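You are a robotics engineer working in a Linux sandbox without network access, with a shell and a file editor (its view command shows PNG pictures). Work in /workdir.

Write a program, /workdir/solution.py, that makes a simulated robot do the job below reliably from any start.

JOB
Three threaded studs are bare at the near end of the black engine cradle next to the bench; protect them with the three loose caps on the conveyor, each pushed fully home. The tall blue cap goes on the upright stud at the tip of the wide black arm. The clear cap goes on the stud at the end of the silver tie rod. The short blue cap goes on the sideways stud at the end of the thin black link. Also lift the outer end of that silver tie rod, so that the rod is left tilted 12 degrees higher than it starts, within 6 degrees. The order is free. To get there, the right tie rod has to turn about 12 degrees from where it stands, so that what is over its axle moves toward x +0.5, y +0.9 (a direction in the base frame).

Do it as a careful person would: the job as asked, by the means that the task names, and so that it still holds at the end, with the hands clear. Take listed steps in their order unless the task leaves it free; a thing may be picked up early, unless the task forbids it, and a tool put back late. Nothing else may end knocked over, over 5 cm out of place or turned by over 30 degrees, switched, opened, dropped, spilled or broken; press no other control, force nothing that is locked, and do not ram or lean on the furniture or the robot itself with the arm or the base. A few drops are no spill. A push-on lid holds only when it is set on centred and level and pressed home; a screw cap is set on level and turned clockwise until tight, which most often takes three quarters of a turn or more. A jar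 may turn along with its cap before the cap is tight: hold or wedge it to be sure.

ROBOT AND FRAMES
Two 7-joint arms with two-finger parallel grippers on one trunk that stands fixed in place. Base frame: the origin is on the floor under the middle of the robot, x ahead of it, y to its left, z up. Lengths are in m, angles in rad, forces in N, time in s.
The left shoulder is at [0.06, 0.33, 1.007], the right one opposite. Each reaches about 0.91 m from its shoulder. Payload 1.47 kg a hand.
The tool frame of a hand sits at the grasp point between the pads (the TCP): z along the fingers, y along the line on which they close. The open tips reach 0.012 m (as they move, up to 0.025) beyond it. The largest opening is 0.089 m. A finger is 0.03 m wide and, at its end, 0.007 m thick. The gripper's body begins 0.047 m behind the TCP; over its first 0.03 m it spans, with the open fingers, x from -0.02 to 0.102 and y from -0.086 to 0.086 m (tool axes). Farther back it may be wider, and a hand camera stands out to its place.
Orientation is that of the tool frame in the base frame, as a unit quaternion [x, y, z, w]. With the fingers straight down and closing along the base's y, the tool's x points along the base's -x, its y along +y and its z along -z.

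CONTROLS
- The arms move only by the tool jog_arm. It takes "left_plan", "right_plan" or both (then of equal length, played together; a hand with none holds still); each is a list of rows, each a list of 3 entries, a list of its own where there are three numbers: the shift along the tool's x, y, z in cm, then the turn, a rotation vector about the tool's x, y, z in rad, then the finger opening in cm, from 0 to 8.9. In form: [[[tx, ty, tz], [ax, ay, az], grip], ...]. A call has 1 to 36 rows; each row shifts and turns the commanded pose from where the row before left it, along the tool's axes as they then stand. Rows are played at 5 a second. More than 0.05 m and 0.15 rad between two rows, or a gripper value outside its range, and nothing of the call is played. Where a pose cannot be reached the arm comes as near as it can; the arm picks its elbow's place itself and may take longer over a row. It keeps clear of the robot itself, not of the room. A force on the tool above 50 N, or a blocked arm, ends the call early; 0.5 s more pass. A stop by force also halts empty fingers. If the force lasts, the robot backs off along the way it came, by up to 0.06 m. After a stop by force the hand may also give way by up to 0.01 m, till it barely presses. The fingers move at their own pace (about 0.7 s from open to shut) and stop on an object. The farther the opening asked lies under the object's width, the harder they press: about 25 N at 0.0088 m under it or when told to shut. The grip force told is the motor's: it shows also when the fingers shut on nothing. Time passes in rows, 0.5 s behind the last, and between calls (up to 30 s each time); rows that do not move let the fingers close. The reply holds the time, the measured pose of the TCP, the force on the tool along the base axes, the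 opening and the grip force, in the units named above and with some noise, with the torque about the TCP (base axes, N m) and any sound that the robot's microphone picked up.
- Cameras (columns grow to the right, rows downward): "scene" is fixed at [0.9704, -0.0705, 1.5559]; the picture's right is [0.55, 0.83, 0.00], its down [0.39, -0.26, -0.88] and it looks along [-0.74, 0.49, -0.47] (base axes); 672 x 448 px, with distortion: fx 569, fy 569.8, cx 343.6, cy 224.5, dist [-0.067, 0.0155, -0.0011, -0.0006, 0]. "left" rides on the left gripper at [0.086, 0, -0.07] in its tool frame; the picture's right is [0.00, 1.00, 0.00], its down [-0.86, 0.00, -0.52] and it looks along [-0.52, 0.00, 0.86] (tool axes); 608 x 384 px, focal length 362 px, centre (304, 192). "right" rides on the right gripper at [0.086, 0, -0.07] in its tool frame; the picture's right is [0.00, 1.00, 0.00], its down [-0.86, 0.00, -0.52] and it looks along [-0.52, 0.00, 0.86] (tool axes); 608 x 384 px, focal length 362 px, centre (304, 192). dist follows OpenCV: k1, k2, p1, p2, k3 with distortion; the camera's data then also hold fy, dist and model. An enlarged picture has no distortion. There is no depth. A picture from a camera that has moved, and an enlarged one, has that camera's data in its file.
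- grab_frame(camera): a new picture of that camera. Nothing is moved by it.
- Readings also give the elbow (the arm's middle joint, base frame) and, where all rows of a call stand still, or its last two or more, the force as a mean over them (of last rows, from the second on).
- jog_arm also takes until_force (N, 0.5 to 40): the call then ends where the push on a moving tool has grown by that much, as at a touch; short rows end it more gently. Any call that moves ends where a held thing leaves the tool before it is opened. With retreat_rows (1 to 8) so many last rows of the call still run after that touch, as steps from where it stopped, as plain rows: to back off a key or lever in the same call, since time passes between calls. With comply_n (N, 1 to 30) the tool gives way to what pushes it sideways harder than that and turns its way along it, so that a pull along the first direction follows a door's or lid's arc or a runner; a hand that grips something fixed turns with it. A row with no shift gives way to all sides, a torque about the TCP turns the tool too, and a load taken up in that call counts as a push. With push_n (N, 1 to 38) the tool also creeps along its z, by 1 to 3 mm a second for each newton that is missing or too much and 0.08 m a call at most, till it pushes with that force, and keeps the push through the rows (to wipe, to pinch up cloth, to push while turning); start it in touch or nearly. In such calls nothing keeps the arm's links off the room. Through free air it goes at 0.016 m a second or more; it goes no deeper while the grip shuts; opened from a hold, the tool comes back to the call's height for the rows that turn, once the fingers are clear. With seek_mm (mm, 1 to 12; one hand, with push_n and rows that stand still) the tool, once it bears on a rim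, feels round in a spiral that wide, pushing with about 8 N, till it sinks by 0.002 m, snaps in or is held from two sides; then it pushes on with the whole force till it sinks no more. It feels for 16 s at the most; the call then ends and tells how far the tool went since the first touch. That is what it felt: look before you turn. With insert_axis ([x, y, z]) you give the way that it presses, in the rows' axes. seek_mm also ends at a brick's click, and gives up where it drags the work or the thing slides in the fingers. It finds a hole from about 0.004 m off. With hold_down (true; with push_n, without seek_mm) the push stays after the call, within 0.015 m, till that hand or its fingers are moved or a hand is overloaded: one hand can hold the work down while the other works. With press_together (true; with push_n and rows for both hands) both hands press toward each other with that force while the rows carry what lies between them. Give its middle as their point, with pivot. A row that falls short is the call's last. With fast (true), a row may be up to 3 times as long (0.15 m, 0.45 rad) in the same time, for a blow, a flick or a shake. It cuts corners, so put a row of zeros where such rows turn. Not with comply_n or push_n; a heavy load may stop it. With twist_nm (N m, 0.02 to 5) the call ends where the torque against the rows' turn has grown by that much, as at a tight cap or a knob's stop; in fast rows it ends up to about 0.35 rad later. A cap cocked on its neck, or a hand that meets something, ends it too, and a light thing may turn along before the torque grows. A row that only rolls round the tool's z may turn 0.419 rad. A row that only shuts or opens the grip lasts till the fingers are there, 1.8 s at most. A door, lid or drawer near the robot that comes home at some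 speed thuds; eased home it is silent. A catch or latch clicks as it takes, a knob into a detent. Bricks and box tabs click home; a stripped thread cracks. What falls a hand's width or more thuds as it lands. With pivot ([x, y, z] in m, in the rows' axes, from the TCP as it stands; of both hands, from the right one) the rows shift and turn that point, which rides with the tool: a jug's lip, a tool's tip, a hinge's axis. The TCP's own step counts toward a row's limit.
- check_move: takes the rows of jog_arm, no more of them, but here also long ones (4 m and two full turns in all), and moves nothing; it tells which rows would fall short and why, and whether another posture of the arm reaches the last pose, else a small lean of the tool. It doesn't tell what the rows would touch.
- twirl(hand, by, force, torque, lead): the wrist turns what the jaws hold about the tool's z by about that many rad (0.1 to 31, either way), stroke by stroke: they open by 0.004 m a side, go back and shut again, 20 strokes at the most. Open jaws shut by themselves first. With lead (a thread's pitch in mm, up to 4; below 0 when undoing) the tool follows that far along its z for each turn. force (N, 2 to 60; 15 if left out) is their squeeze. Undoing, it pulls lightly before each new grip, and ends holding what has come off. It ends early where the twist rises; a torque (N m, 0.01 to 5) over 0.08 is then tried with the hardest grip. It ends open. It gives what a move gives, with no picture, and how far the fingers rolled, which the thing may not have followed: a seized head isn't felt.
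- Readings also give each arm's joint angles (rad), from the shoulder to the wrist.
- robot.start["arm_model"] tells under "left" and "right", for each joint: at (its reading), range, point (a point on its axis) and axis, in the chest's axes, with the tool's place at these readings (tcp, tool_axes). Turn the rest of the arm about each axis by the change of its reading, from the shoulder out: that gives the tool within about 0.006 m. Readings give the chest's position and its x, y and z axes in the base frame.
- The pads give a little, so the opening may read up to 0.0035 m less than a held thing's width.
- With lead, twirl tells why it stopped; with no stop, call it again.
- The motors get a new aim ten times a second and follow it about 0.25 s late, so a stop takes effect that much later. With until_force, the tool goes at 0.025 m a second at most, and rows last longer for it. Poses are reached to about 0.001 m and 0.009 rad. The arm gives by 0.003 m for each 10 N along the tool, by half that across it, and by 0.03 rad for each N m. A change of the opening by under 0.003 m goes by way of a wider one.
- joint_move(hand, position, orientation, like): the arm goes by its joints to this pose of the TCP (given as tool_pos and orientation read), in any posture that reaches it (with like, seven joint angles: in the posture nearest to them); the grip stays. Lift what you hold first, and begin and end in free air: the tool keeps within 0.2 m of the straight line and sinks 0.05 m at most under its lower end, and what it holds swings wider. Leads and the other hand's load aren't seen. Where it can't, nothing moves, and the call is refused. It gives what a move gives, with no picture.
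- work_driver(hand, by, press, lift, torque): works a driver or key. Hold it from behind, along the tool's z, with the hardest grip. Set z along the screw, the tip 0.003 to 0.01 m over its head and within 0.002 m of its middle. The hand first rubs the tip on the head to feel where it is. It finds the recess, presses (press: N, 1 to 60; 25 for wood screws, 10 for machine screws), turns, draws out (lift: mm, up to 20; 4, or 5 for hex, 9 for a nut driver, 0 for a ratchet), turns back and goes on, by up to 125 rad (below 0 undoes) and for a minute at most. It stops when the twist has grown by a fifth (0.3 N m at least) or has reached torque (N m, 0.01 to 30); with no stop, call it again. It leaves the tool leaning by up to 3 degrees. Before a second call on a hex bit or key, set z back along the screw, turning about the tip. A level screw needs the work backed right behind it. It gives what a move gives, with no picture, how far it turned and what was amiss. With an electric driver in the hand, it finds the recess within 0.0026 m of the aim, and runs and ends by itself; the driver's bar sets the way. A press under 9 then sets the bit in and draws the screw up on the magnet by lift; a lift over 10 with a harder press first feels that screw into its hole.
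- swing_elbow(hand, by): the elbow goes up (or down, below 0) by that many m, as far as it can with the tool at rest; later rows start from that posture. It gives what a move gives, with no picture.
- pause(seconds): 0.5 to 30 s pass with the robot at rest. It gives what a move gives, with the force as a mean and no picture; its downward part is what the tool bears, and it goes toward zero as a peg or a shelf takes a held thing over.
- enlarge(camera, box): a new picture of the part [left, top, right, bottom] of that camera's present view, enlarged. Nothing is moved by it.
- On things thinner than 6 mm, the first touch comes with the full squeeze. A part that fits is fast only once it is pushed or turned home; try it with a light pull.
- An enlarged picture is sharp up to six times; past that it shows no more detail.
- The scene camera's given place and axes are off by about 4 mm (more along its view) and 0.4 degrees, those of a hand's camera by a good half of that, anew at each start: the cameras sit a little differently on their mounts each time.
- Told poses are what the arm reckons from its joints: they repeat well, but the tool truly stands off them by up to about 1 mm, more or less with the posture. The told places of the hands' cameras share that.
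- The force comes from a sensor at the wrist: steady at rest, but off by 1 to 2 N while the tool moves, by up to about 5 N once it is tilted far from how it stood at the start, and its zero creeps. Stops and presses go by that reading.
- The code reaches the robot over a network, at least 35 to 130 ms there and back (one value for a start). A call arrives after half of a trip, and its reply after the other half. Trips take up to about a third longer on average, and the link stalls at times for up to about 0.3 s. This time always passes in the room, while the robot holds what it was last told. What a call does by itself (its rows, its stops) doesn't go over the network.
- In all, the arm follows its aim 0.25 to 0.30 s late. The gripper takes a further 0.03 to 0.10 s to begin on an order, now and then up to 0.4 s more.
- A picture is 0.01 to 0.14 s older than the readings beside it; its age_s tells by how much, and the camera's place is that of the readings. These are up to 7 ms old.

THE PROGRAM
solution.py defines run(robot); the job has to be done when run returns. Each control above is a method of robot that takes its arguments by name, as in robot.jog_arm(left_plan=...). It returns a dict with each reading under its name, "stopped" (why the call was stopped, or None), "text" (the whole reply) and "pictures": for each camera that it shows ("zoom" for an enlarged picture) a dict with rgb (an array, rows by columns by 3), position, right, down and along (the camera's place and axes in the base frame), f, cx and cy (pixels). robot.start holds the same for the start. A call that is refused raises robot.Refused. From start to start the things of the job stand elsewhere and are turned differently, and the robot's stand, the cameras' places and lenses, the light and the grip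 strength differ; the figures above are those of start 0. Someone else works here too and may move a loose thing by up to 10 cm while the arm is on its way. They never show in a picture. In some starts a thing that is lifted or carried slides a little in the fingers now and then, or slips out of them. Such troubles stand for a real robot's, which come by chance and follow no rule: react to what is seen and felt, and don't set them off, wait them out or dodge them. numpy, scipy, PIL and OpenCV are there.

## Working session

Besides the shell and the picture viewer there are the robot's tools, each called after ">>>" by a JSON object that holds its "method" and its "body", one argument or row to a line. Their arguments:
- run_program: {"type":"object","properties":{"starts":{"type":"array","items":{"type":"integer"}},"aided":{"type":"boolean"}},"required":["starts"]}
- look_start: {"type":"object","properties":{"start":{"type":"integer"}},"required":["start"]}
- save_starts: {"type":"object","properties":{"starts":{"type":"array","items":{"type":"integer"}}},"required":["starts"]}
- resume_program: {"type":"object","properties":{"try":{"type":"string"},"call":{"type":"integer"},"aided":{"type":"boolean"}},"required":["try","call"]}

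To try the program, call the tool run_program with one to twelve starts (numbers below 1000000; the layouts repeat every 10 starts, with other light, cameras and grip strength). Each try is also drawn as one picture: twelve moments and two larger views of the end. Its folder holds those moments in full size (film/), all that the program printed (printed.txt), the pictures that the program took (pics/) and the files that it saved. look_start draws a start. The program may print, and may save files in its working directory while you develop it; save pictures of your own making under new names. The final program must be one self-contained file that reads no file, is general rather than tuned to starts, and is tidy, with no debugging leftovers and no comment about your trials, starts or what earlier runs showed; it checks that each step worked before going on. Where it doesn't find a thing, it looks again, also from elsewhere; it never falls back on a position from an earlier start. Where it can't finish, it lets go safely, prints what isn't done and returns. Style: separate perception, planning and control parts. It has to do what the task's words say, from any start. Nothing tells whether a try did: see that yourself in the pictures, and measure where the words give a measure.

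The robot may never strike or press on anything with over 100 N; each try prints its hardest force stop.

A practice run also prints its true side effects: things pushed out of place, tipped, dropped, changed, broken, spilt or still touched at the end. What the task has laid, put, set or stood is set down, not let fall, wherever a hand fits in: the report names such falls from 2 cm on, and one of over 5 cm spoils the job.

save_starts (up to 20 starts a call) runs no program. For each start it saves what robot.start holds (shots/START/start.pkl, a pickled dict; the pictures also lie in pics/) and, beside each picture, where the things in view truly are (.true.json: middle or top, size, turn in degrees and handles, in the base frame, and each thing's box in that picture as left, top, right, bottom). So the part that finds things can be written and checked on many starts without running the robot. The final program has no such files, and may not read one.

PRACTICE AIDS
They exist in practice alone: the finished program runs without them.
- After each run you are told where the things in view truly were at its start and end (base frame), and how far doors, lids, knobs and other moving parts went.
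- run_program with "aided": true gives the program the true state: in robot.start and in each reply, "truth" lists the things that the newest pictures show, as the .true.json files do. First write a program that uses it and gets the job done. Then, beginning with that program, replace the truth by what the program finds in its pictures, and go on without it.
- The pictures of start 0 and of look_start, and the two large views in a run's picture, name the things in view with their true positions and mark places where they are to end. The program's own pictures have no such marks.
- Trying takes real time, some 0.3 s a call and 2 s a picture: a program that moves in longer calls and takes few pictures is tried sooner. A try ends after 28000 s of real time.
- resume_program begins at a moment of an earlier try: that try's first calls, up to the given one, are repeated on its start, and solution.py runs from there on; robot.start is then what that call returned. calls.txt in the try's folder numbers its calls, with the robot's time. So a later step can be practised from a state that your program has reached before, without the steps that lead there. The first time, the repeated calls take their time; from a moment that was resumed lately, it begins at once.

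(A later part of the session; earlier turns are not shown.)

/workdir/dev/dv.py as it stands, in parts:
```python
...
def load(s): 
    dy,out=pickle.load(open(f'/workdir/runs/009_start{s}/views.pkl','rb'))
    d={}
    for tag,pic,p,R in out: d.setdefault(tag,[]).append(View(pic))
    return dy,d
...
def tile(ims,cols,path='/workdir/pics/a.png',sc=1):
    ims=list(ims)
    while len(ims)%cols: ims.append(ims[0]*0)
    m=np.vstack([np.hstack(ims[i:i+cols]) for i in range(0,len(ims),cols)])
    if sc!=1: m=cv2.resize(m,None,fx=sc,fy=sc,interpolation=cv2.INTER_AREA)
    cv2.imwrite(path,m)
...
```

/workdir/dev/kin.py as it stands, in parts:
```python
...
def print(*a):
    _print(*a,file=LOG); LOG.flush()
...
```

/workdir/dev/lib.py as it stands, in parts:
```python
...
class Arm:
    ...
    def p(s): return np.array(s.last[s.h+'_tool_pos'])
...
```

```bash
cd /workdir/dev; cat p0.py p2.py
```

```text
"""Cap the three bare studs of the engine cradle and raise the end of its tie rod.

The left hand does the work; the right one is moved out of its way.

    models       shapes and dimensions of the caps, the cradle's near end and the hand
    perception   fits the models' outlines to pictures of the left hand's camera
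    planning     chooses views, grasps and paths that the arm reaches and that are clear
    control      guarded moves, picking, pushing on and lifting
    the job      the order of the steps, with their checks and second tries

Lengths are in m and places in the base frame, unless a comment says otherwise.
"""

import itertools
from dataclasses import dataclass, field, replace

import cv2
import numpy as np
from scipy.spatial.transform import Rotation

MM = 0.001
UP = np.array([0.0, 0.0, 1.0])


# ======================================================================================
# Geometry
# ======================================================================================

def unit(v):
    v = np.asarray(v, float)
    return v / np.linalg.norm(v, axis=-1, keepdims=True)


def across(v, axis):
    """The part of v that is at right angles to the unit vector axis."""
    return v - np.multiply.outer(v @ axis, axis)


def rotation(rotvec):
    return cv2.Rodrigues(np.asarray(rotvec, float))[0]


def rotvec(matrix):
    return Rotation.from_matrix(matrix).as_rotvec()


def angle_between(a, b):
    return np.arctan2(np.linalg.norm(np.cross(a, b)), a @ b)


def direction(azimuth, elevation=0.0):
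    return np.array([np.cos(azimuth) * np.cos(elevation), np.sin(azimuth) * np.cos(elevation),
                     np.sin(elevation)])


def frame(z, x_hint):
    """Axes (as columns) with the given z, and x as near to the hint as it can be."""
    z = unit(z)
    x = unit(across(np.asarray(x_hint, float), z))
    return np.column_stack([x, np.cross(z, x), z])


@dataclass(frozen=True, eq=False)
class Pose:
    """A rigid placement: origin p and axes R (columns)."""
    p: np.ndarray = field(default_factory=lambda: np.zeros(3))
    R: np.ndarray = field(default_factory=lambda: np.eye(3))

    @staticmethod
    def turn(point, turn_vector):
        """The rotation by turn_vector about a point."""
        R = rotation(turn_vector)
        return Pose(point - R @ point, R)

    def __matmul__(self, other):
        return Pose(self.p + self.R @ other.p, self.R @ other.R)

    def apply(self, points):
        return points @ self.R.T + self.p

    def inverse(self):
        return Pose(-self.R.T @ self.p, self.R.T)

    def shifted(self, shift):
        return Pose(self.p + shift, self.R)


class Shape:
    """A solid of revolution, from its (height, radius) corners in mm.

    rims are the circles that show as edges from every side; blind is the range of
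    heights whose outline is of no use because it runs into another part.
    """

    def __init__(self, corners, rims=(), blind=(0, 0)):
        self.corners = np.array(corners, float) * MM
        self.rims = np.array(rims, float).reshape(-1, 2) * MM
        self.blind = np.array(blind, float) * MM
        self.length = self.corners[-1, 0]
        self.middle = (self.corners[0, 0] + self.length) / 2
        self.width = self.corners[:, 1].max()

    def radius(self, height):
        return np.interp(height, *self.corners.T, left=0.0, right=0.0)


@dataclass(frozen=True, eq=False)
class Solid:
    """A shape at a place: height 0 lies at origin, and heights grow along axis."""
    shape: Shape
    origin: np.ndarray
    axis: np.ndarray

    def at(self, height):
        return self.origin + np.multiply.outer(height, self.axis)

    @property
    def centre(self):
        return self.at(self.shape.middle)

    @property
    def tip(self):
        return self.at(self.shape.length)

    def moved(self, pose):
        return replace(self, origin=pose.apply(self.origin), axis=pose.R @ self.axis)

    def shifted(self, shift):
        return replace(self, origin=self.origin + shift)

    def hides(self, points, eye):
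        """Which of the points lie behind this solid, seen from the eye."""
        rays = unit(eye - points)
        reach = np.clip(((self.centre - points) * rays).sum(1), 0.0, None)
        span = self.shape.length - self.shape.middle + self.shape.width
        steps = np.clip(reach[:, None] + np.linspace(-span, span, 48), MM, None)
        local = points[:, None] + rays[:, None] * steps[..., None] - self.origin
        height = local @ self.axis
        radial = np.sqrt(np.clip((local ** 2).sum(-1) - height ** 2, 0.0, None))
        return (radial < self.shape.radius(height) - 0.3 * MM).any(1)

    def outline(self, eye, spacing):
        """Points on the edges that are seen from the eye, with their tangents."""
        to_eye = eye - self.origin
        eye_height, eye_radius = to_eye @ self.axis, np.linalg.norm(across(to_eye, self.axis)) + 1e-9
        near = across(to_eye, self.axis) / eye_radius
        side = np.cross(self.axis, near)
        corners = self.shape.corners
        closed = np.vstack([[corners[0, 0], 0.0], corners, [corners[-1, 0], 0.0]])
        points, tangents = [], []

        def ring(angles):
            return np.outer(np.cos(angles), near) + np.outer(np.sin(angles), side)

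        def faces_eye(a, b, angles):
            dh, dr = b - a
            return dh * (eye_radius * np.cos(angles) - a[1]) > dr * (eye_height - a[0])

        def circle(radius):
            count = max(6, int(2 * np.pi * radius / spacing))
            return (np.arange(count) + 0.5) * 2 * np.pi / count

        def add_arc(height, radius, angles):
            points.append(self.at(height) + radius * ring(angles))
            tangents.append(ring(angles + np.pi / 2))

        for (h0, r0), (h1, r1) in zip(corners[:-1], corners[1:]):
            if h1 - h0 < MM:
                continue
            slope = (r1 - r0) / (h1 - h0)
            cosine = (r0 + slope * (eye_height - h0)) / eye_radius
            if abs(cosine) >= 1:
                continue
            count = max(1, round(np.hypot(h1 - h0, r1 - r0) / spacing))
            heights = h0 + (np.arange(count) + 0.5) / count * (h1 - h0)
            for outward in ring(np.arccos(cosine) * np.array([1.0, -1.0])):
                points.append(self.at(heights) + np.outer(r0 + slope * (heights - h0), outward))
                tangents.append(np.tile(unit(self.axis + slope * outward), (count, 1)))
        for before, corner, after in zip(closed[:-2], closed[1:-1], closed[2:]):
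            if not (np.abs(self.shape.rims - corner).sum(1) < 1e-6).any():
                angles = circle(corner[1])
                add_arc(*corner, angles[faces_eye(before, corner, angles) != faces_eye(corner, after, angles)])
        for height, radius in self.shape.rims:
            add_arc(height, radius, circle(radius))

        points, tangents = np.vstack(points), np.vstack(tangents)
        height = (points - self.origin) @ self.axis
        keep = ~self.hides(points, eye) & ~((height > self.shape.blind[0]) & (height < self.shape.blind[1]))
        return points[keep], tangents[keep]


# ======================================================================================
# Perception: pictures, edges and fits
# ======================================================================================

EDGE_LEVEL = 0.035      # the step in tone, per pixel, at which an edge counts half
MOUNT_SPREAD = np.r_[[1.5 * MM] * 3, [np.radians(0.15)] * 3]
VIEW_SPREAD = 0.4 * MM  # how far the arm's reckoning of one view may be off


class View:
    """One picture, with the place that the robot told for its camera."""

    def __init__(self, picture):
        axes = np.column_stack([picture["right"], picture["down"], picture["along"]])
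        self.told = Pose(np.array(picture["position"], float), Rotation.from_matrix(axes).as_matrix())
        self.focal = picture["f"]
        self.centre = np.array([picture["cx"], picture["cy"]]) - 0.5
        self.rgb = cv2.GaussianBlur(np.asarray(picture["rgb"], np.float32) / 255, (0, 0), 1.0)
        self.tone = np.log(self.rgb + 0.12)
        self.size = np.array(self.rgb.shape[1::-1])

    def project(self, camera, points):
        """Pixels and depths of points, for the camera at the given pose."""
        local = (points - camera.p) @ camera.R
        depth = np.maximum(local[..., 2], 0.01)
        return self.centre + self.focal * local[..., :2] / depth[..., None], depth

    def normals(self, camera, points, tangents):
        """The picture's directions across the edges at these points."""
        along = unit(self.project(camera, points + MM * tangents)[0] - self.project(camera, points)[0])
        return np.stack([-along[..., 1], along[..., 0]], -1)

    def contains(self, pixels, border=3):
        return ((pixels >= border) & (pixels <= self.size - 1 - border)).all(-1)

    def edge_profiles(self, pixels, normals, reach):
        """Edge strength (0 to 1) along each normal, from -reach to reach pixels."""
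        offsets, strip = np.arange(-reach - 1, reach + 2), np.arange(-3, 4)
        along = np.stack([normals[:, 1], -normals[:, 0]], -1)
        grid = (pixels[:, None, None] + offsets[:, None, None] * normals[:, None, None]
                + strip[:, None] * along[:, None, None]).astype(np.float32)
        tones = cv2.remap(self.tone, grid.reshape(len(pixels), -1, 2), None, cv2.INTER_LINEAR,
                          borderMode=cv2.BORDER_REPLICATE).reshape(*grid.shape[:3], 3).mean(2)
        step = np.sqrt(((tones[:, 2:] - tones[:, :-2]) ** 2).mean(-1)) / 2
        return step / (step + EDGE_LEVEL)


@dataclass
class Edges:
    """The edges that one view shows for an outline."""
    points: np.ndarray      # on the model
    ways: np.ndarray        # unit directions across the edge and the line of sight
    misses: np.ndarray      # how far along those the picture's edge lies
    strengths: np.ndarray

    @property
    def support(self):
        """The share of the outline that the picture confirms."""
        return np.mean(np.clip(self.strengths / 0.4, 0, 1) * np.exp(-(self.misses / (0.8 * MM)) ** 2))


def match_edges(view, camera, points, tangents, slack, slide=0.0):
    """Find the picture's edge within slack of each outline point.

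    With slide, the whole outline is first shifted in the picture, by up to that much,
    to where it meets the most edges. Returns None if the outline is not in view.
    """
    pixels, depth = view.project(camera, points)
    seen = view.contains(pixels)
    if seen.sum() < 12:
        return None
    points, tangents, pixels, depth = points[seen], tangents[seen], pixels[seen], depth[seen]
    normals = view.normals(camera, points, tangents)
    scale = view.focal / depth.mean()
    slack, slide = max(slack * scale, 1.5), slide * scale
    reach = int(np.ceil(slide + 2 * slack)) + 1
    strength = view.edge_profiles(pixels, normals, reach)
    offsets, rows = np.arange(-reach, reach + 1), np.arange(len(points))
    peaks = strength * (strength >= cv2.dilate(strength, np.ones((1, 3), np.uint8)))
    peaks[:, [0, -1]] = 0

    expected = np.zeros(len(points))
    if slide >= 1:
        blurred = cv2.GaussianBlur(peaks, (0, 0), sigmaX=slack / 2, sigmaY=0.01)
        shifts = np.mgrid[-slide:slide:31j, -slide:slide:31j].reshape(2, -1).T
        shifts = shifts[np.linalg.norm(shifts, axis=1) <= slide]
        scores = blurred[rows, np.rint(shifts @ normals.T).astype(int) + reach].sum(1)
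        expected = normals @ shifts[np.argmax(scores)]

    rating = peaks * np.exp(-((offsets - expected[:, None]) / slack) ** 2)
    best = np.clip(np.argmax(rating, 1), 1, 2 * reach - 1)
    low, top, high = (strength[rows, best + k] for k in (-1, 0, 1))
    found = offsets[best] + np.clip((high - low) / (2 * np.maximum(2 * top - low - high, 1e-6)), -0.5, 0.5)
    top = np.where(np.abs(found - expected) < 1.5 * slack, top, 0.0)
    ways = np.column_stack([normals, -(normals * (pixels - view.centre)).sum(1) / view.focal])
    length = np.linalg.norm(ways, axis=1)
    return Edges(points, (ways / length[:, None]) @ camera.R.T, found * depth / view.focal / length, top)


@dataclass
class Body:
    """Solids that move as one in a fit, with the views that show them.

    shift and turn tell how far from the given place they may plausibly be, along and
    about the columns of axes; the turn is about pivot. masks are solids in front.
    """
    solids: list
    views: list
    shift: object = 10 * MM
    turn: object = np.radians(3)
    pivot: np.ndarray = None
    axes: np.ndarray = field(default_factory=lambda: np.eye(3))
    masks: tuple = ()
    motion: Pose = field(default_factory=Pose)
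    supports: list = field(default_factory=list)

    def __post_init__(self):
        if self.pivot is None:
            self.pivot = self.solids[0].centre

    @property
    def fitted(self):
        return self.solids[0].moved(self.motion)

    @property
    def support(self):
        return float(np.mean(self.supports)) if self.supports else 0.0

    def outline(self, eye, spacing):
        return joint_outline([s.moved(self.motion) for s in self.solids], eye, spacing, self.masks)


def joint_outline(solids, eye, spacing, masks=()):
    """The outline of several solids, less what they and the masks hide of each other."""
    points, tangents = [], []
    for solid in solids:
        p, t = solid.outline(eye, spacing)
        for other in [*solids, *masks]:
            if other is not solid:
                keep = ~other.hides(p, eye)
                p, t = p[keep], t[keep]
        points.append(p)
        tangents.append(t)
    return np.vstack(points), np.vstack(tangents)


class Camera:
    """The hand's camera. mount is how it truly sits off the place that the robot tells."""

    def __init__(self):
        self.mount = Pose()

    def pose(self, view):
        return view.told @ self.mount

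    def fit(self, bodies, slide=6 * MM, calibrate=False):
        """Move the bodies (and, with calibrate, the mount) till outlines and edges agree."""
        views = list(dict.fromkeys(v for body in bodies for v in body.views))
        spreads = [MOUNT_SPREAD if calibrate else np.full(6, 1e-9)]
        spreads += [np.r_[np.broadcast_to(b.shift, 3), np.broadcast_to(b.turn, 3)] + 1e-9 for b in bodies]
        spreads += [np.full(6, VIEW_SPREAD if len(views) > 1 else 1e-9) * [1, 1, 1, 2, 2, 2] for _ in views]
        spread = np.concatenate(spreads)
        state = np.zeros((len(spreads), 6))
        mount = self.mount

        def small_pose(row):
            return Pose(row[:3], rotation(row[3:]))

        for slack, slide_now in [(2 * MM, slide), (1.5 * MM, slide / 2), (1.2 * MM, 0), (MM, 0), (0.8 * MM, 0),
                                 (0.8 * MM, 0)]:
            blocks, misses, weights = [], [], []
            for i, body in enumerate(bodies):
                body.supports = []
                for view in body.views:
                    k = 1 + len(bodies) + views.index(view)
                    camera = self.pose(view) @ small_pose(state[k])
                    edges = match_edges(view, camera, *body.outline(camera.p, 1.5 * MM), slack, slide_now)
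                    if edges is None:
                        continue
                    body.supports.append(edges.support)
                    block = np.zeros((len(edges.points), *state.shape))
                    lever = np.cross(edges.points - body.motion.apply(body.pivot), edges.ways)
                    block[:, 1 + i] = np.hstack([edges.ways @ body.axes, lever @ body.axes])
                    lever = np.cross(edges.points - camera.p, edges.ways)
                    block[:, 0] = block[:, k] = -np.hstack([edges.ways @ camera.R, lever @ camera.R])
                    blocks.append(block.reshape(len(block), -1))
                    misses.append(edges.misses)
                    weights.append(edges.strengths ** 2 / (0.6 * MM) ** 2)
            if not blocks:
                break
            jacobian, miss, weight = np.vstack(blocks) * spread, np.concatenate(misses), np.concatenate(weights)
            step, trust = np.zeros(len(spread)), np.ones(len(miss))
            for _ in range(6):
                weighted = jacobian.T * (weight * trust)
                step = np.linalg.solve(weighted @ jacobian + np.eye(len(spread)),
                                       weighted @ miss - state.ravel() / spread)
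                trust = 1 / (1 + ((miss - jacobian @ step) / (slack / 2)) ** 2) ** 2
            state += (step * spread).reshape(state.shape)
            self.mount = mount @ small_pose(state[0])
            for body, row in zip(bodies, state[1:]):
                body.motion = Pose.turn(body.pivot, body.axes @ row[3:]).shifted(body.axes @ row[:3])
        return bodies
```

```bash
cd /workdir/dev; cat lib.py kin.py dv.py g1.py shapes_try.py mk.sh
```

```text
import numpy as np, cv2, pickle, time
from scipy.spatial.transform import Rotation as Rot
np.set_printoptions(precision=4, suppress=True, linewidth=160)
def unit(v):
    v=np.asarray(v,float); return v/np.linalg.norm(v)
def frame(z, xhint):
    z=unit(z); x=np.asarray(xhint,float); x=unit(x-z*(x@z)); return np.column_stack([x,np.cross(z,x),z])
CAM_P=np.array([0.086,0,-0.07]); CAM_R=frame([-0.518,0,0.8555],[0,1,0])
def cam_pose(target, along, down, dist):
    along=unit(along); down=np.asarray(down,float); down=unit(down-along*(down@along))
    Rc=np.column_stack([np.cross(down,along),down,along])
    R=Rc@CAM_R.T
    return np.asarray(target)-along*dist-R@CAM_P, R
class Arm:
    def __init__(s, robot, hand='left'):
        s.r=robot; s.h=hand; s.last=robot.start; s.grip=min(8.9,s.last[hand+'_gripper_width']*100); s.n=0
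    def take(s,rep):
        if s.h+'_tool_pos' in rep: s.last=rep
        return rep
    @property
    def p(s): return np.array(s.last[s.h+'_tool_pos'])
    @property
    def R(s): return Rot.from_quat(s.last[s.h+'_orientation']).as_matrix()
    @property
    def q(s): return np.array(s.last[s.h+'_joint angles'])
    @property
    def F(s): return np.array(s.last[s.h+'_ft_force'])
    @property
    def w(s): return s.last[s.h+'_gripper_width']
    def rows(s,poses,step=0.04,astep=0.14,p0=None,R0=None):
        p0=s.p if p0 is None else p0; R0=s.R if R0 is None else R0; out=[]
        for p,R in poses:
            rv=Rot.from_matrix(R0.T@R).as_rotvec(); d=p-p0
            n=max(1,int(np.ceil(max(np.linalg.norm(d)/step,np.linalg.norm(rv)/astep))))
            Rk=R0
            for k in range(n):
                out.append([list(map(float,Rk.T@d/n*100)),list(map(float,rv/n)),float(s.grip)])
                Rk=Rk@Rot.from_rotvec(rv/n).as_matrix()
            p0,R0=p,R
        return out
    def jog(s,rows,**kw):
        for i in range(0,len(rows),36):
            rep=s.take(s.r.jog_arm(**{s.h+'_plan':rows[i:i+36]},**kw))
            if rep['stopped']: break
        return rep
    def go(s,p,R=None,step=0.04,astep=0.14,**kw):
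        p=np.asarray(p,float); R=s.R if R is None else R
        rep=s.jog(s.rows([(p,R)],step,astep),**kw)
        print('go',p,'err',(s.p-p)*1000,'rot',Rot.from_matrix(s.R@R.T).as_rotvec(),'F',s.F,'q',s.q,'t',rep['t'],rep['stopped'])
        return rep
    def jm(s,p,R,like=None):
        kw={} if like is None else {'like':[float(x) for x in like]}
        rep=s.take(s.r.joint_move(hand=s.h,position=[float(x) for x in p],orientation=[float(x) for x in Rot.from_matrix(R).as_quat()],**kw))
        print('jm',p,'err',(s.p-p)*1000,'rot',Rot.from_matrix(s.R@R.T).as_rotvec(),'q',s.q,'t',rep['t'],rep['stopped'])
        return rep
    def setgrip(s,g,n=1):
        s.grip=g; rep=s.jog([[[0,0,0],[0,0,0],g]]*n); print('grip',g,s.w,s.last[s.h+'_grip_force'],'F',s.F); return rep
    def snap(s,cam=None):
        cam=cam or s.h
        return s.r.grab_frame(camera=cam)['pictures'][cam]
    def zoom(s,box,cam=None):
        return s.r.enlarge(camera=cam or s.h,box=[int(round(b)) for b in box])['pictures']['zoom']
def proj(pic,P):
    d=np.asarray(P,float)-pic['position']
    z=d@pic['along']
    return np.stack([pic['cx']+pic['f']*(d@pic['right'])/z, pic['cy']+pic['f']*(d@pic['down'])/z],-1)
def box_at(pic,P,mag=4):
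    h,w=pic['rgb'].shape[:2]; u,v=proj(pic,P); bw,bh=w/mag,h/mag
    l=min(max(u-bw/2,0),w-bw); t=min(max(v-bh/2,0),h-bh)
    return [l,t,l+bw,t+bh]
class Kin:
    def __init__(s,start,hand='left'):
        m=start['arm_model'][hand]
        s.at=np.array(m['at']); s.rng=np.array(m['range']); s.pt=np.array(m['point'])+np.array(start['chest position'])
        s.ax=np.array([unit(a) for a in m['axis']]); s.tcp=np.array(m['tcp'])+np.array(start['chest position'])
        s.R0=Rot.from_matrix(np.array(m['tool_axes']).T).as_matrix()
    def fk(s,q):
        R=np.eye(3); t=np.zeros(3); P=[];A=[]
        for i in range(7):
            P.append(R@s.pt[i]+t); A.append(R@s.ax[i])
            Ri=cv2.Rodrigues(s.ax[i]*(q[i]-s.at[i]))[0]
            t=t+R@(s.pt[i]-Ri@s.pt[i]); R=R@Ri
        return R@s.tcp+t,R@s.R0,np.array(P),np.array(A)
    def ik(s,p,R,q0,it=100,margin=0.05):
        q=np.array(q0,float)
        for k in range(it):
            pp,RR,P,A=s.fk(q)
            e=np.r_[p-pp,0.3*cv2.Rodrigues(R@RR.T)[0].ravel()]
            if np.linalg.norm(e)<2e-4: return q
            J=np.vstack([np.cross(A,pp-P).T,0.3*A.T])
            dq=J.T@np.linalg.solve(J@J.T+1e-4*np.eye(6),e)
            dq*=min(1,0.4/np.abs(dq).max())
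            q=np.clip(q+dq,s.rng[:,0]+margin,s.rng[:,1]-margin)
        return None
def nat(K,p,R):
    b=-np.arctan2(p[1]-0.33,p[0]-0.06)
    best=None
    for j7 in (-2,-1,0,1,2):
        q=K.ik(p,R,[b,-0.3,0,1.8,0,1.7,j7])
        if q is not None and (best is None or abs(q[6]-j7)<best[0]): best=(abs(q[6]-j7),q)
    return best[1]
def caps(rep):
    return [(t['name'],t['centre'],t.get('tilt'),t.get('size')) for t in rep.get('truth',[]) if 'cap' in t['name']]
def snd(rep):
    return [l for l in rep['text'].split('\n') if not l.startswith(('left','right','chest','t:'))]
LOG=open('log.txt','w')
_print=print
def print(*a):
    _print(*a,file=LOG); LOG.flush()
def th(rep,name):
    for t in rep.get('truth',[]):
        if t['name']==name: return t
def rod(rep):
    t=th(rep,'right tie rod'); return None if t is None else t['now']
def settle(a,p,R,**kw):
    rep=a.go(p,R,**kw)
    for k in range(2):
        if np.linalg.norm(a.p-p)>0.0009 and not rep['stopped']: rep=a.go(p,R)
    return rep
def tilted(c,side,th_):
    """tool frame for cap direction c (top->mouth), camera toward `side`, c = sin x + cos z"""
    F=frame(c,side)
    return F@Rot.from_rotvec([0,-th_,0]).as_matrix()
import pickle,sys,glob,time,json
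def load(s): 
    dy,out=pickle.load(open(f'/workdir/runs/009_start{s}/views.pkl','rb'))
    d={}
    for tag,pic,p,R in out: d.setdefault(tag,[]).append(View(pic))
    return dy,d
def draw(view,cam,solids,spacing=1.5*MM,col=(0,0,255),img=None,masks=()):
    if img is None: img=np.ascontiguousarray((np.clip(view.rgb,0,1)**0.7*255).astype(np.uint8)[...,::-1])
    c=cam.pose(view); P,T=joint_outline(solids,c.p,spacing,masks)
    for u,v in view.project(c,P)[0]:
        if 0<=u<img.shape[1]-1 and 0<=v<img.shape[0]-1: cv2.circle(img,(int(u*16),int(v*16)),12,col,-1,cv2.LINE_AA,4)
    return img
def crop(img,view,cam,P,w=300,h=300):
    u,v=view.project(cam.pose(view),P)[0]; l=int(np.clip(u-w/2,0,img.shape[1]-w)); t=int(np.clip(v-h/2,0,img.shape[0]-h)); return img[t:t+h,l:l+w]
def tile(ims,cols,path='/workdir/pics/a.png',sc=1):
    ims=list(ims)
    while len(ims)%cols: ims.append(ims[0]*0)
    m=np.vstack([np.hstack(ims[i:i+cols]) for i in range(0,len(ims),cols)])
    if sc!=1: m=cv2.resize(m,None,fx=sc,fy=sc,interpolation=cv2.INTER_AREA)
    cv2.imwrite(path,m)
np.set_printoptions(precision=4,suppress=True,linewidth=170)
for f in ('p0.py','p2.py','dv.py'): exec(open(f).read())
exec(open('shapes_try.py').read())
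TR={'B':([0.575,0.533,1.027],[0,0,1]),'T':([0.414,0.607,0.945],[-0.21,-0.7,0.69]),'L':([0.279,0.696,0.991],[-0.08,-0.98,-0.16])}
CP={'tall':0.22,'clear':0.32,'short':0.42}
scat={k:[] for k in SH}; ims=[]
for s in (0,3,6,7,9,11):
    dy,d=load(s); cam=Camera(); t0=time.time()
    bodies={k:Body([Solid(SH[k],np.array(o)+dy,unit(a))],d[k]) for k,(o,a) in TR.items()}
    for i,(k,y) in enumerate(CP.items()):
        bodies[k]=Body([Solid(SH[k],np.array([0.327,y,0.775])+dy,UP)],[d['Cz'][i]]+d['C2'],turn=0)
    cam.fit(list(bodies.values()),calibrate=True)
    print(s,'mount',cam.mount.p*1000,np.degrees(rotvec(cam.mount.R)),round(time.time()-t0,1))
    for k,b in bodies.items():
        f=b.fitted
        print('   ',k,((f.origin-b.solids[0].origin)*1000).round(1),f.axis.round(3),np.round(b.supports,2))
        for v in b.views:
            c=cam.pose(v); e=match_edges(v,c,*f.outline(c.p,0.4*MM),1.5*MM,1.5*MM)
            if e is None: continue
            P,T=f.outline(c.p,0.4*MM)
            Q=e.points+e.ways*e.misses[:,None]-f.origin
            ok=(e.strengths>0.45)&(np.abs(np.sum(e.ways*np.cross(f.axis,unit(across(Q,f.axis))),1))<0.3)
            scat[k].append(np.column_stack([Q@f.axis,np.linalg.norm(across(Q,f.axis),axis=1)])[ok]*1000)
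            if s==3: ims.append(crop(draw(v,cam,[f]),v,cam,f.centre,280,300))
tile(ims,6)
S=9; rows=[]
for k in SH:
    im=np.full((24*S,105*S,3),255,np.uint8)
    for h in range(-20,85,5):
        cv2.line(im,((h+22)*S,0),((h+22)*S,24*S),(220,220,220),1); cv2.putText(im,str(h),((h+22)*S-6,24*S-3),0,0.35,(0,0,0),1)
    for r in range(0,24,2):
        cv2.line(im,(0,(24-r)*S),(105*S,(24-r)*S),(220,220,220),1); cv2.putText(im,str(r),(0,(24-r)*S+4),0,0.35,(0,0,0),1)
    cv2.polylines(im,[np.int32(np.column_stack([(SH[k].corners[:,0]*1000+22)*S,(24-SH[k].corners[:,1]*1000)*S]))],False,(0,0,255),1)
    for h,r in np.vstack(scat[k]):
        x,y=int((h+22)*S),int((24-r)*S)
        if 0<=x<im.shape[1] and 0<=y<im.shape[0]: im[y,x]=(120,0,0)
    cv2.putText(im,k,(30,20),0,0.6,(0,0,0),1); rows.append(im)
tile(rows,2,'/workdir/pics/b.png')
def stud(boot,taper,thread,housing=()):
    return Shape([*housing,*boot,(boot[-1][0],taper[0]),(taper[1],taper[2]),(taper[1],thread[0]),(thread[1],thread[0])],rims=[(thread[1],thread[0])],blind=(-99,1))
def cap(skirt,neck,flange,length,hole):
    return Shape([*skirt,(length-3,neck),(length-3,flange),(length,flange)],rims=[skirt[0],(length,flange),(length,hole)])
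SH={'B':stud([(0,14),(8,15.5),(15,13.5),(22,8)],(6.5,35,5.3),(4.8,73)),
'T':stud([(0,14),(7,15),(14,13),(21,8)],(7,35,5.5),(5,58)),
'L':stud([(0,13.5),(7,14.7),(14,12.5),(20,7.5)],(6.3,33,5),(4.6,56)),
'tall':cap([(0,19),(27,19),(34,16.5),(43,10)],10,12,78,5),
'clear':cap([(0,20),(26,20),(33,17),(41,10.5)],10.5,12.5,72,5),
'short':cap([(0,18),(17,18),(22,15),(28,9.5)],9.5,11.5,48,5)}
#!/bin/bash
cat /workdir/dev/lib.py "$@" > /workdir/solution.py
```

```bash
cd /workdir/dev; cat e6.py e7.py
```

```text
def run(robot):
    a=Arm(robot); K=Kin(robot.start)
    def jm(p,R):
        p=np.array(p,float); return a.jm(p,R,nat(K,p,R))
    dy=np.array([0,round(th(robot.start,'right ball joint stud')['pivot'][1]-0.533,3),0])
    X=frame([0,0,-1],[1,0,0])
    jm([0.42,0.33,1.25],frame([0,0,-1],[0,1,0]))
    hinge=np.array([0.505,0.795,1.077])+dy; hax=unit([-0.88,0.48,0])
    T12=Rot.from_rotvec(hax*np.radians(13)).as_matrix()
    tp=np.array([0.414,0.607,0.945])+dy; ta=unit([-0.21,-0.7,0.69])
    def lift():
        ball=tp-ta*0.008; u=unit(hinge-ball); g=ball+u*0.042
        out=unit([-u[0],-u[1],0]); z=unit(np.array([0,0,-1])-out*0.27); R=frame(z,out); p=g-z*0.012
        a.grip=4.5
        jm(p-z*0.16,R); a.go(p-z*0.06,R); a.snap()
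        rep=settle(a,p,R,step=0.01,until_force=4); a.snap(); a.snap('scene')
        a.setgrip(0); a.snap(); F0=a.F
        p,R=a.p,a.R
        for k in range(1,5):
            T=Rot.from_rotvec(hax*np.radians(13*k/4)).as_matrix()
            rep=a.jog(a.rows([(hinge+T@(p-hinge),T@R)],step=0.004)+[[[0,0,0],[0,0,0],0]]*2); print('LIFT',a.F-F0,a.w,rod(rep),snd(rep))
        a.snap('scene'); a.snap()
        rep=a.setgrip(4.5); rep=a.go(a.p-a.R[:,2]*0.12); print('LIFT',rod(rep))
        return Rot.from_rotvec(hax*np.radians(rod(rep))).as_matrix()
    for name,piv,ax,side,tilt,zoff,H in (
        ('ball joint cap',[0.575,0.533,1.027],[0,0,1],[1,0,0],0,-0.005,0.078),
        ('tie rod cap',None,None,[0.48,0.88,1],0,-0.005,0.072),
        ('short link cap',[0.279,0.696,0.991],[-0.08,-0.98,-0.16],[0,0,-1],-0.87,0.013,0.048)):
        if piv is None:
            T=lift(); piv=hinge+T@(tp-hinge); ax=T@ta
        else: piv=np.array(piv)+dy
        ax=unit(ax); off=np.array([0,0,zoff])
        jm([0.38,0.3,1.08],X); a.snap(); rep=a.setgrip(5); print('CAPS',[c[:3] for c in caps(rep)])
        t=th(rep,name); top=np.array(t['centre'])+[0,0,H/2]
        R=tilted([0,0,-1],[1,0,0] if tilt==0 else [0,1,0],tilt)
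        p=top-R@off
        jm(p+[0,0,0.16],R)
        a.go(p+[0,0,0.05],R); a.snap(); rep=a.setgrip(5); t=th(rep,name)
        if t and np.linalg.norm(np.array(t['centre'])+[0,0,H/2]-top)>0.003:
            print('MOVED',name,t); top=np.array(t['centre'])+[0,0,H/2]; p=top-R@off; a.go(p+[0,0,0.05],R); a.snap()
        settle(a,p,R,step=0.02)
        a.setgrip(0.0); a.snap()
        def log(tag,rep):
            t=th(rep,name)
            print('HOLD',name,tag,rep['t'],a.w,None if t is None else ((a.R.T@(np.array(t['centre'])-a.p)*1000).round(1),t['centre'],t['tilt']),snd(rep),rod(rep))
        log('lift',a.go(p+[0,0,0.06],R,step=0.02))
        log('up',a.go([0.36,0.40,1.08],R))
        R=tilted(-ax,side,tilt)
        home=piv+ax*H-R@off
        if name[0]=='b': a.go([0.48,0.42,1.19],R); rep=a.go(home+ax*0.085,R)
        else: rep=jm(home+ax*0.10+[0,0,0.04],R)
        log('over',rep)
        log('pre',settle(a,home+ax*0.08,R)); a.snap()
        if a.w<0.01:
            a.snap('scene'); jm([0.38,0.3,1.08],X); a.snap(); print('LOST',caps(a.setgrip(5))); continue
        rep=a.go(home+ax*0.01,R,step=0.005,until_force=3); log('near',rep)
        if not rep['stopped']:
            rep=a.go(home-ax*0.002,R,step=0.002,until_force=3); log('home',rep)
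            for k in range(3):
                if 'snap' in rep['text']: break
                rep=a.go(a.p-ax*0.002,R,step=0.002); log('more',rep)
        a.setgrip(5)
        log('off',a.go(a.p-a.R[:,2]*0.06)); a.snap()
        a.go([0.4,0.42,1.17])
def view(K,target,along,dist,q0):
    along=unit(along)
    best=None
    for roll in np.radians([0,30,-30,60,-60,90,-90]):
        dn=np.array([0,0,1.])-along*along[2]; dn=unit(dn)
        dn=Rot.from_rotvec(along*roll).apply(dn)
        p,R=cam_pose(target,along,dn,dist)
        try: q=nat(K,p,R)
        except Exception: continue
        if abs(q[6])<2.7: return p,R,q
def al(az,el):
    az,el=np.radians([az,el]); return -np.array([np.cos(az)*np.cos(el),np.sin(az)*np.cos(el),np.sin(el)])
VIEWS=[('S',[0.42,0.62,0.98],-110,55,0.48,1),('S',[0.42,0.60,0.98],50,75,0.42,1),
 ('B',[0.575,0.533,1.062],-120,35,0.24,2.2),('B',[0.575,0.533,1.062],150,38,0.24,2.2),('B',[0.575,0.533,1.062],-75,30,0.22,2.2),
 ('T',[0.41,0.593,0.959],-10,52,0.28,2.5),('T',[0.41,0.593,0.959],100,62,0.28,2.5),('T',[0.41,0.593,0.959],160,45,0.28,2.5),
 ('L',[0.277,0.673,0.987],-15,55,0.27,2.5),('L',[0.277,0.673,0.987],-150,55,0.25,2.5),('L',[0.277,0.673,0.987],-90,60,0.25,2.5),
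 ('C',[0.327,0.30,0.81],0,45,0.33,1),('C',[0.327,0.30,0.81],-50,55,0.36,1),('C',[0.327,0.30,0.81],40,70,0.36,1)]
def run(robot):
    r=Arm(robot,'right'); r.go([0.28,-0.15,1.35])
    a=Arm(robot); K=Kin(robot.start)
    dy=np.array([0,round(th(robot.start,'right ball joint stud')['pivot'][1]-0.533,3),0])
    a.jm([0.42,0.33,1.27],frame([0,0,-1],[0,-1,0]),nat(K,np.array([0.42,0.33,1.27]),frame([0,0,-1],[0,-1,0])))
    out=[]
    for tag,P,az,el,dist,mag in VIEWS:
        P=np.array(P)+(dy if tag in 'BTL' else 0)
        p,R,q=view(K,P,al(az,el),dist,a.q)
        if a.p[2]<1.19 and a.p[1]>0.4: a.go([a.p[0],a.p[1],1.2])
        if p[2]<1.19 and tag!='C':
            hi=np.array([p[0],p[1],1.2]); a.jm(hi,R,nat(K,hi,R)); rep=a.go(p,R)
        else:
            if tag=='C' and a.p[1]>0.4: a.go([0.42,0.33,1.2])
            rep=a.jm(p,R,q)
        if mag==1: pic=a.snap()
        else: pic=a.zoom([304-304/mag,192-192/mag,304+304/mag,192+192/mag])
        out.append((tag,pic,a.p,a.R))
        if tag=='C':
            if az==0:
                for y in (0.22,0.32,0.42): out.append(('Cz',a.zoom(box_at(pic,np.array([0.327,y,0.81])+dy,3)),a.p,a.R))
            else: out.append(('C2',a.zoom(box_at(pic,[0.327,0.30,0.81],1.6)),a.p,a.R))
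    pickle.dump((dy,out),open('views.pkl','wb'))
```

View /workdir/start0/pics/000_scene.png

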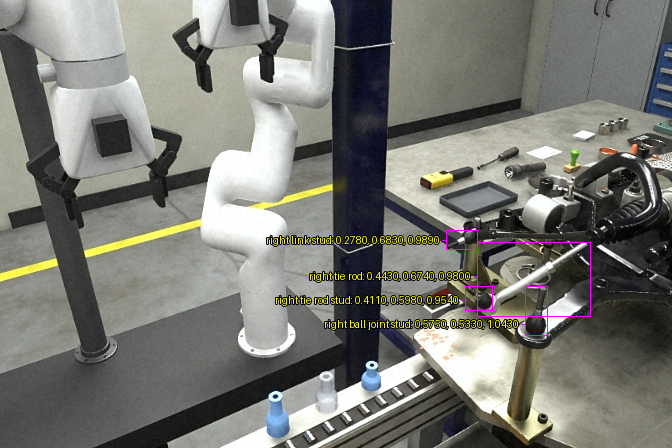

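```bash
cd /workdir/dev; python g1.py; cat ../start0/pics/000_scene.json | head -40; cat ../shots/0/pics/000_scene.true.json | head -150; ls ../shots/0 ../shots/0/pics
```

```text
0 mount [-2.1059  0.0558  0.1823] [-0.4047 -0.328  -0.1665] 0.7
    B [ 0.7 -0.3 -2.1] [0.    0.007 1.   ] [0.83 0.79 0.8 ]
    T [0.9 1.6 1.1] [-0.19  -0.694  0.694] [0.82 0.63 0.73]
    L [1.6 0.8 1.2] [-0.072 -0.986 -0.15 ] [0.84 0.84 0.84]
    tall [2.  1.  1.6] [-0.  0.  1.] [0.82 0.65 0.7 ]
    clear [ 1.7 -0.3  1.8] [-0.  0.  1.] [0.81 0.65 0.62]
    short [ 1.7 -1.   2. ] [0. 0. 1.] [0.73 0.57 0.53]
3 mount [0.4185 1.4417 2.1782] [-0.3719 -0.1344 -0.1084] 0.7
    B [ 0.9 -0.3 -2.7] [-0.005 -0.008  1.   ] [0.83 0.65 0.82]
    T [0.7 1.  0. ] [-0.185 -0.692  0.698] [0.77 0.63 0.67]
    L [ 1.5 -0.   0.4] [-0.08  -0.984 -0.16 ] [0.8  0.81 0.8 ]
    tall [1.7 0.6 1.8] [-0. -0.  1.] [0.8  0.7  0.66]
    clear [ 1.4 -0.7  2.2] [0. 0. 1.] [0.7  0.74 0.63]
    short [ 1.4 -1.4  2.4] [0. 0. 1.] [0.72 0.57 0.53]
6 mount [-1.0436 -1.1924  1.6745] [-0.078  -0.0384  0.0309] 0.6
    B [-0.8  0.6 -1.5] [-0.003 -0.01   1.   ] [0.86 0.69 0.86]
    T [-0.7  1.2  1.5] [-0.19  -0.692  0.696] [0.8  0.64 0.7 ]
    L [-0.3  0.4  2.3] [-0.078 -0.983 -0.164] [0.83 0.8  0.82]
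    tall [0.4 1.5 3.4] [ 0. -0.  1.] [0.79 0.68 0.7 ]
    clear [0.2 0.4 3. ] [-0. -0.  1.] [0.7  0.74 0.67]
    short [-0.  -0.5  3.1] [0. 0. 1.] [0.69 0.63 0.56]
7 mount [-1.835  -1.8826 -0.1763] [-0.0867 -0.1234  0.0373] 0.6
    B [ 0.8 -3.  -1.9] [ 0.001 -0.     1.   ] [0.83 0.73 0.8 ]
    T [ 1.2 -1.2  1.3] [-0.193 -0.689  0.699] [0.82 0.63 0.71]
    L [ 2.2 -1.4  1.7] [-0.082 -0.984 -0.156] [0.8  0.79 0.83]
    tall [ 0.7 -0.7  2.9] [ 0. -0.  1.] [0.81 0.72 0.72]
    clear [ 0.7 -1.9  2.5] [-0. -0.  1.] [0.74 0.76 0.68]
    short [ 0.5 -2.9  1.9] [0. 0. 1.] [0.69 0.62 0.55]
9 mount [ 0.8457  0.2965 -0.9844] [-0.2493 -0.1032 -0.0881] 0.6
    B [ 0.7 -1.2 -2.9] [-0.006 -0.007  1.   ] [0.83 0.67 0.81]
    T [-0.   0.4 -0.3] [-0.189 -0.693  0.696] [0.8  0.63 0.7 ]
    L [ 0.8 -0.5  0.2] [-0.083 -0.984 -0.159] [0.84 0.8  0.84]
    tall [0.7 0.6 0.9] [0. 0. 1.] [0.83 0.67 0.69]
    clear [ 1.  -0.9  1.5] [0. 0. 1.] [0.73 0.77 0.63]
    short [ 1.5 -1.7  2.3] [-0.  0.  1.] [0.75 0.59 0.59]
11 mount [-1.2272 -0.3368  1.6744] [-0.2506 -0.2358 -0.1072] 0.7
    B [ 1.5 -0.4 -2.3] [-0.003  0.     1.   ] [0.85 0.85 0.84]
    T [ 0.9  2.1 -0.6] [-0.2   -0.692  0.694] [0.8 0.6 0.7]
    L [1.8 0.3 0.8] [-0.08  -0.984 -0.161] [0.86 0.82 0.86]
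    tall [1.8 1.  2.1] [-0. -0.  1.] [0.82 0.65 0.68]
    clear [ 2.  -0.1  2.2] [-0.  0.  1.] [0.78 0.76 0.66]
    short [ 2.4 -0.6  2.7] [0. 0. 1.] [0.72 0.59 0.57]
{"position": [0.9704, -0.0705, 1.5559], "right": [0.5513, 0.8343, 0.0], "down": [0.3932, -0.2598, -0.882], "along": [-0.7358, 0.4862, -0.4713], "f": 569.0, "cx": 343.6, "cy": 224.5, "fy": 569.8, "dist": [-0.067, 0.0155, -0.0011, -0.0006, 0], "model": "radial", "age_s": 0.014}{"time_s": 0.0, "things": [{"name": "right ball joint stud", "centre": [0.575, 0.533, 1.043], "moves": "turns", "axis": [0.0, 0.0, 1.0], "pivot": [0.575, 0.533, 1.027], "now": -0.0, "shut_open": [-180.0, 180.0], "box": [525, 286, 547, 335]}, {"name": "right tie rod stud", "centre": [0.411, 0.598, 0.954], "moves": "turns", "axis": [-0.21, -0.7, 0.69], "pivot": [0.414, 0.607, 0.945], "now": 0.0, "shut_open": [-180.0, 180.0], "box": [465, 286, 492, 310]}, {"name": "right link stud", "centre": [0.278, 0.683, 0.989], "moves": "turns", "axis": [-0.08, -0.98, -0.16], "pivot": [0.279, 0.696, 0.991], "now": 0.0, "shut_open": [-180.0, 180.0], "box": [446, 230, 477, 249]}, {"name": "right tie rod", "centre": [0.443, 0.674, 0.98], "moves": "turns", "axis": [-0.88, 0.48, 0.0], "pivot": [0.505, 0.795, 1.077], "now": -0.1, "shut_open": [0.0, 20.0], "box": [477, 242, 590, 316]}]}../shots/0:
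pics
start.pkl

../shots/0/pics:
000_left.json
000_left.png
000_left.true.json
000_right.json
000_right.png
000_right.true.json
000_scene.json
000_scene.png
000_scene.true.json
```

View /workdir/pics/a.png

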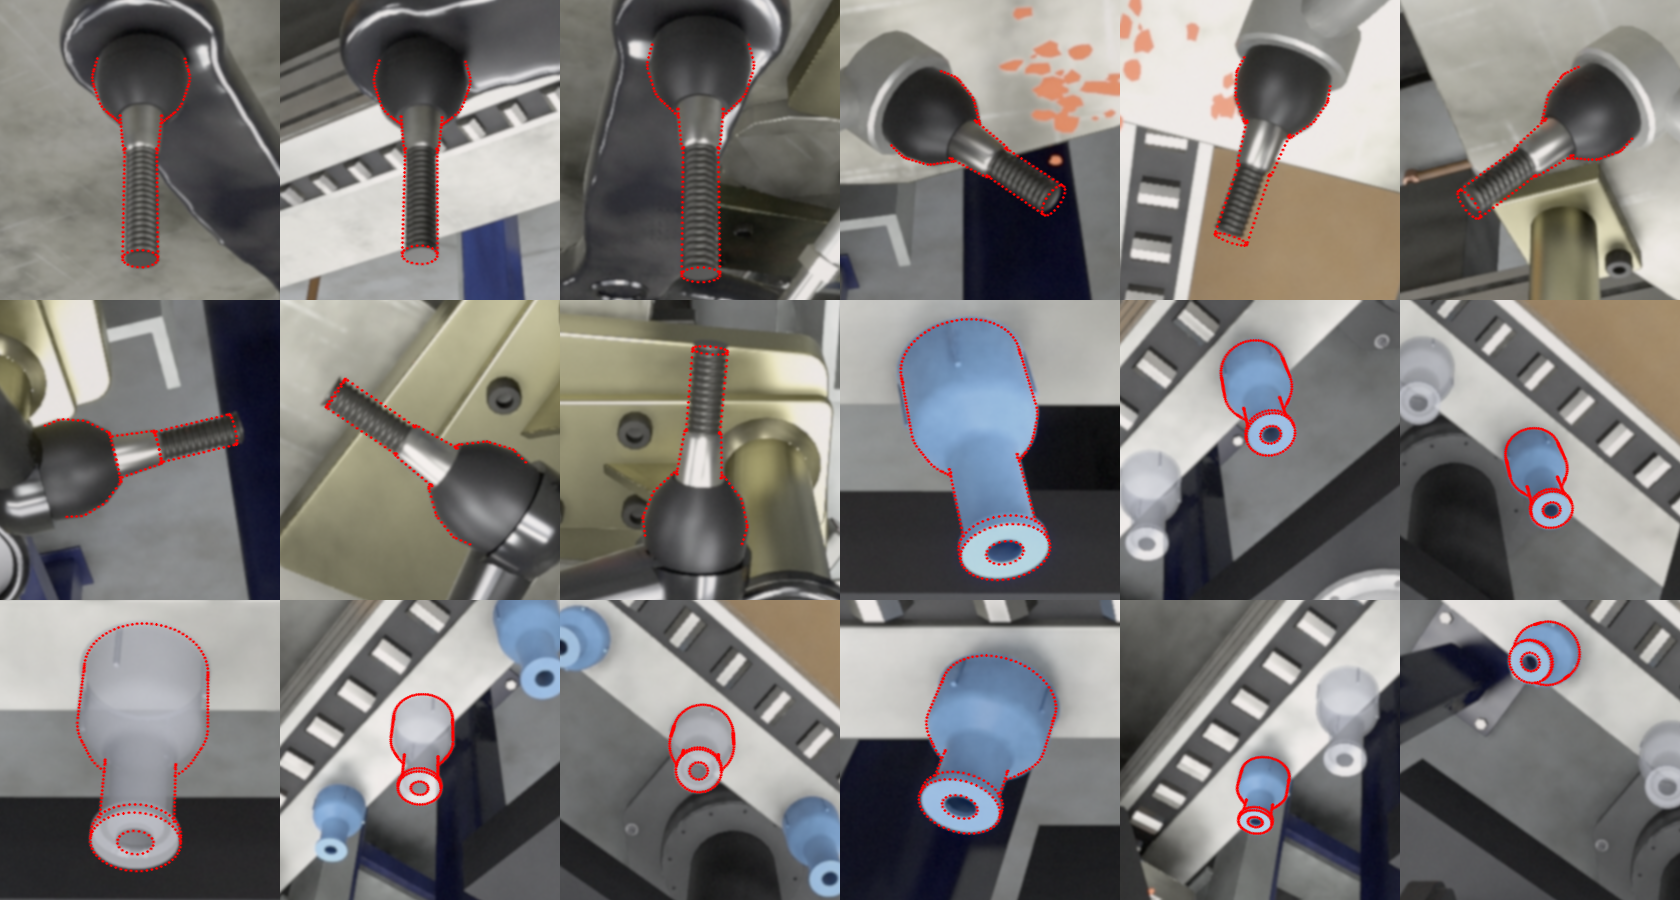

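View /workdir/pics/b.png

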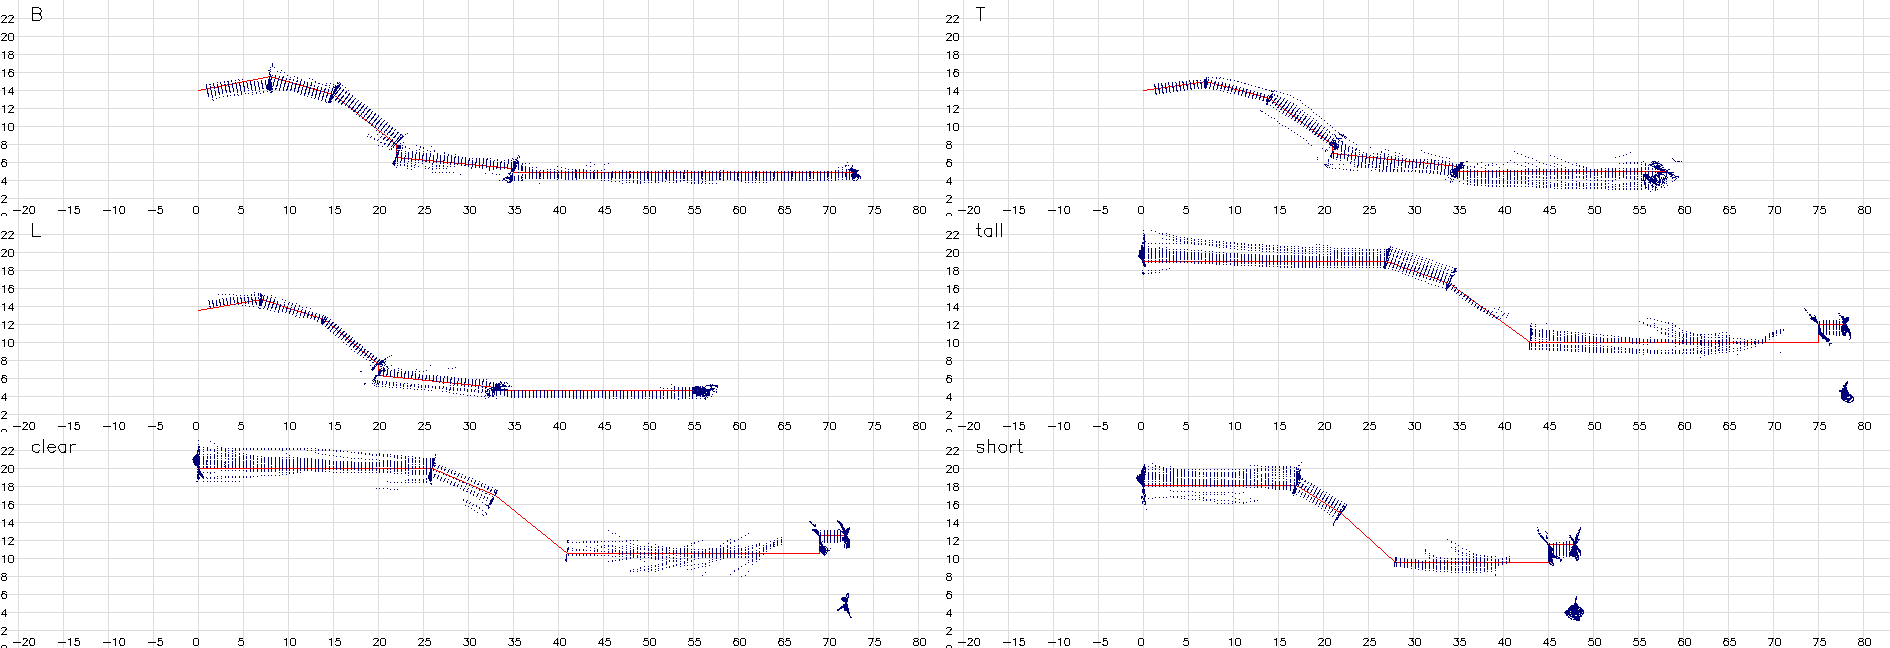

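```bash
cd /workdir/dev; cat > g2.py <<'E'
for f in ('p0.py','p2.py','dv.py'): exec(open(f).read())
ims=[]
for s in (3,6):
    dy,out=pickle.load(open(f'/workdir/runs/009_start{s}/views.pkl','rb'))
    ims+=[cv2.resize(p['rgb'][...,::-1],None,fx=1.5,fy=1.5,interpolation=cv2.INTER_CUBIC) for t,p,_,_ in out if t=='S']
tile(ims,2)
ims=[]
for s in (3,):
    dy,out=pickle.load(open(f'/workdir/runs/009_start{s}/views.pkl','rb'))
    ims+=[p['rgb'][...,::-1] for t,p,_,_ in out if t in 'BTL' or t=='C']
print([i.shape for i in ims])
tile([cv2.resize(i,(608,384)) for i in ims],3,'/workdir/pics/b.png')
E
python g2.py
```

```text
[(384, 608, 3), (384, 608, 3), (384, 608, 3), (384, 608, 3), (384, 608, 3), (384, 608, 3), (384, 608, 3), (384, 608, 3), (384, 608, 3), (384, 608, 3), (384, 608, 3), (384, 608, 3)]
```

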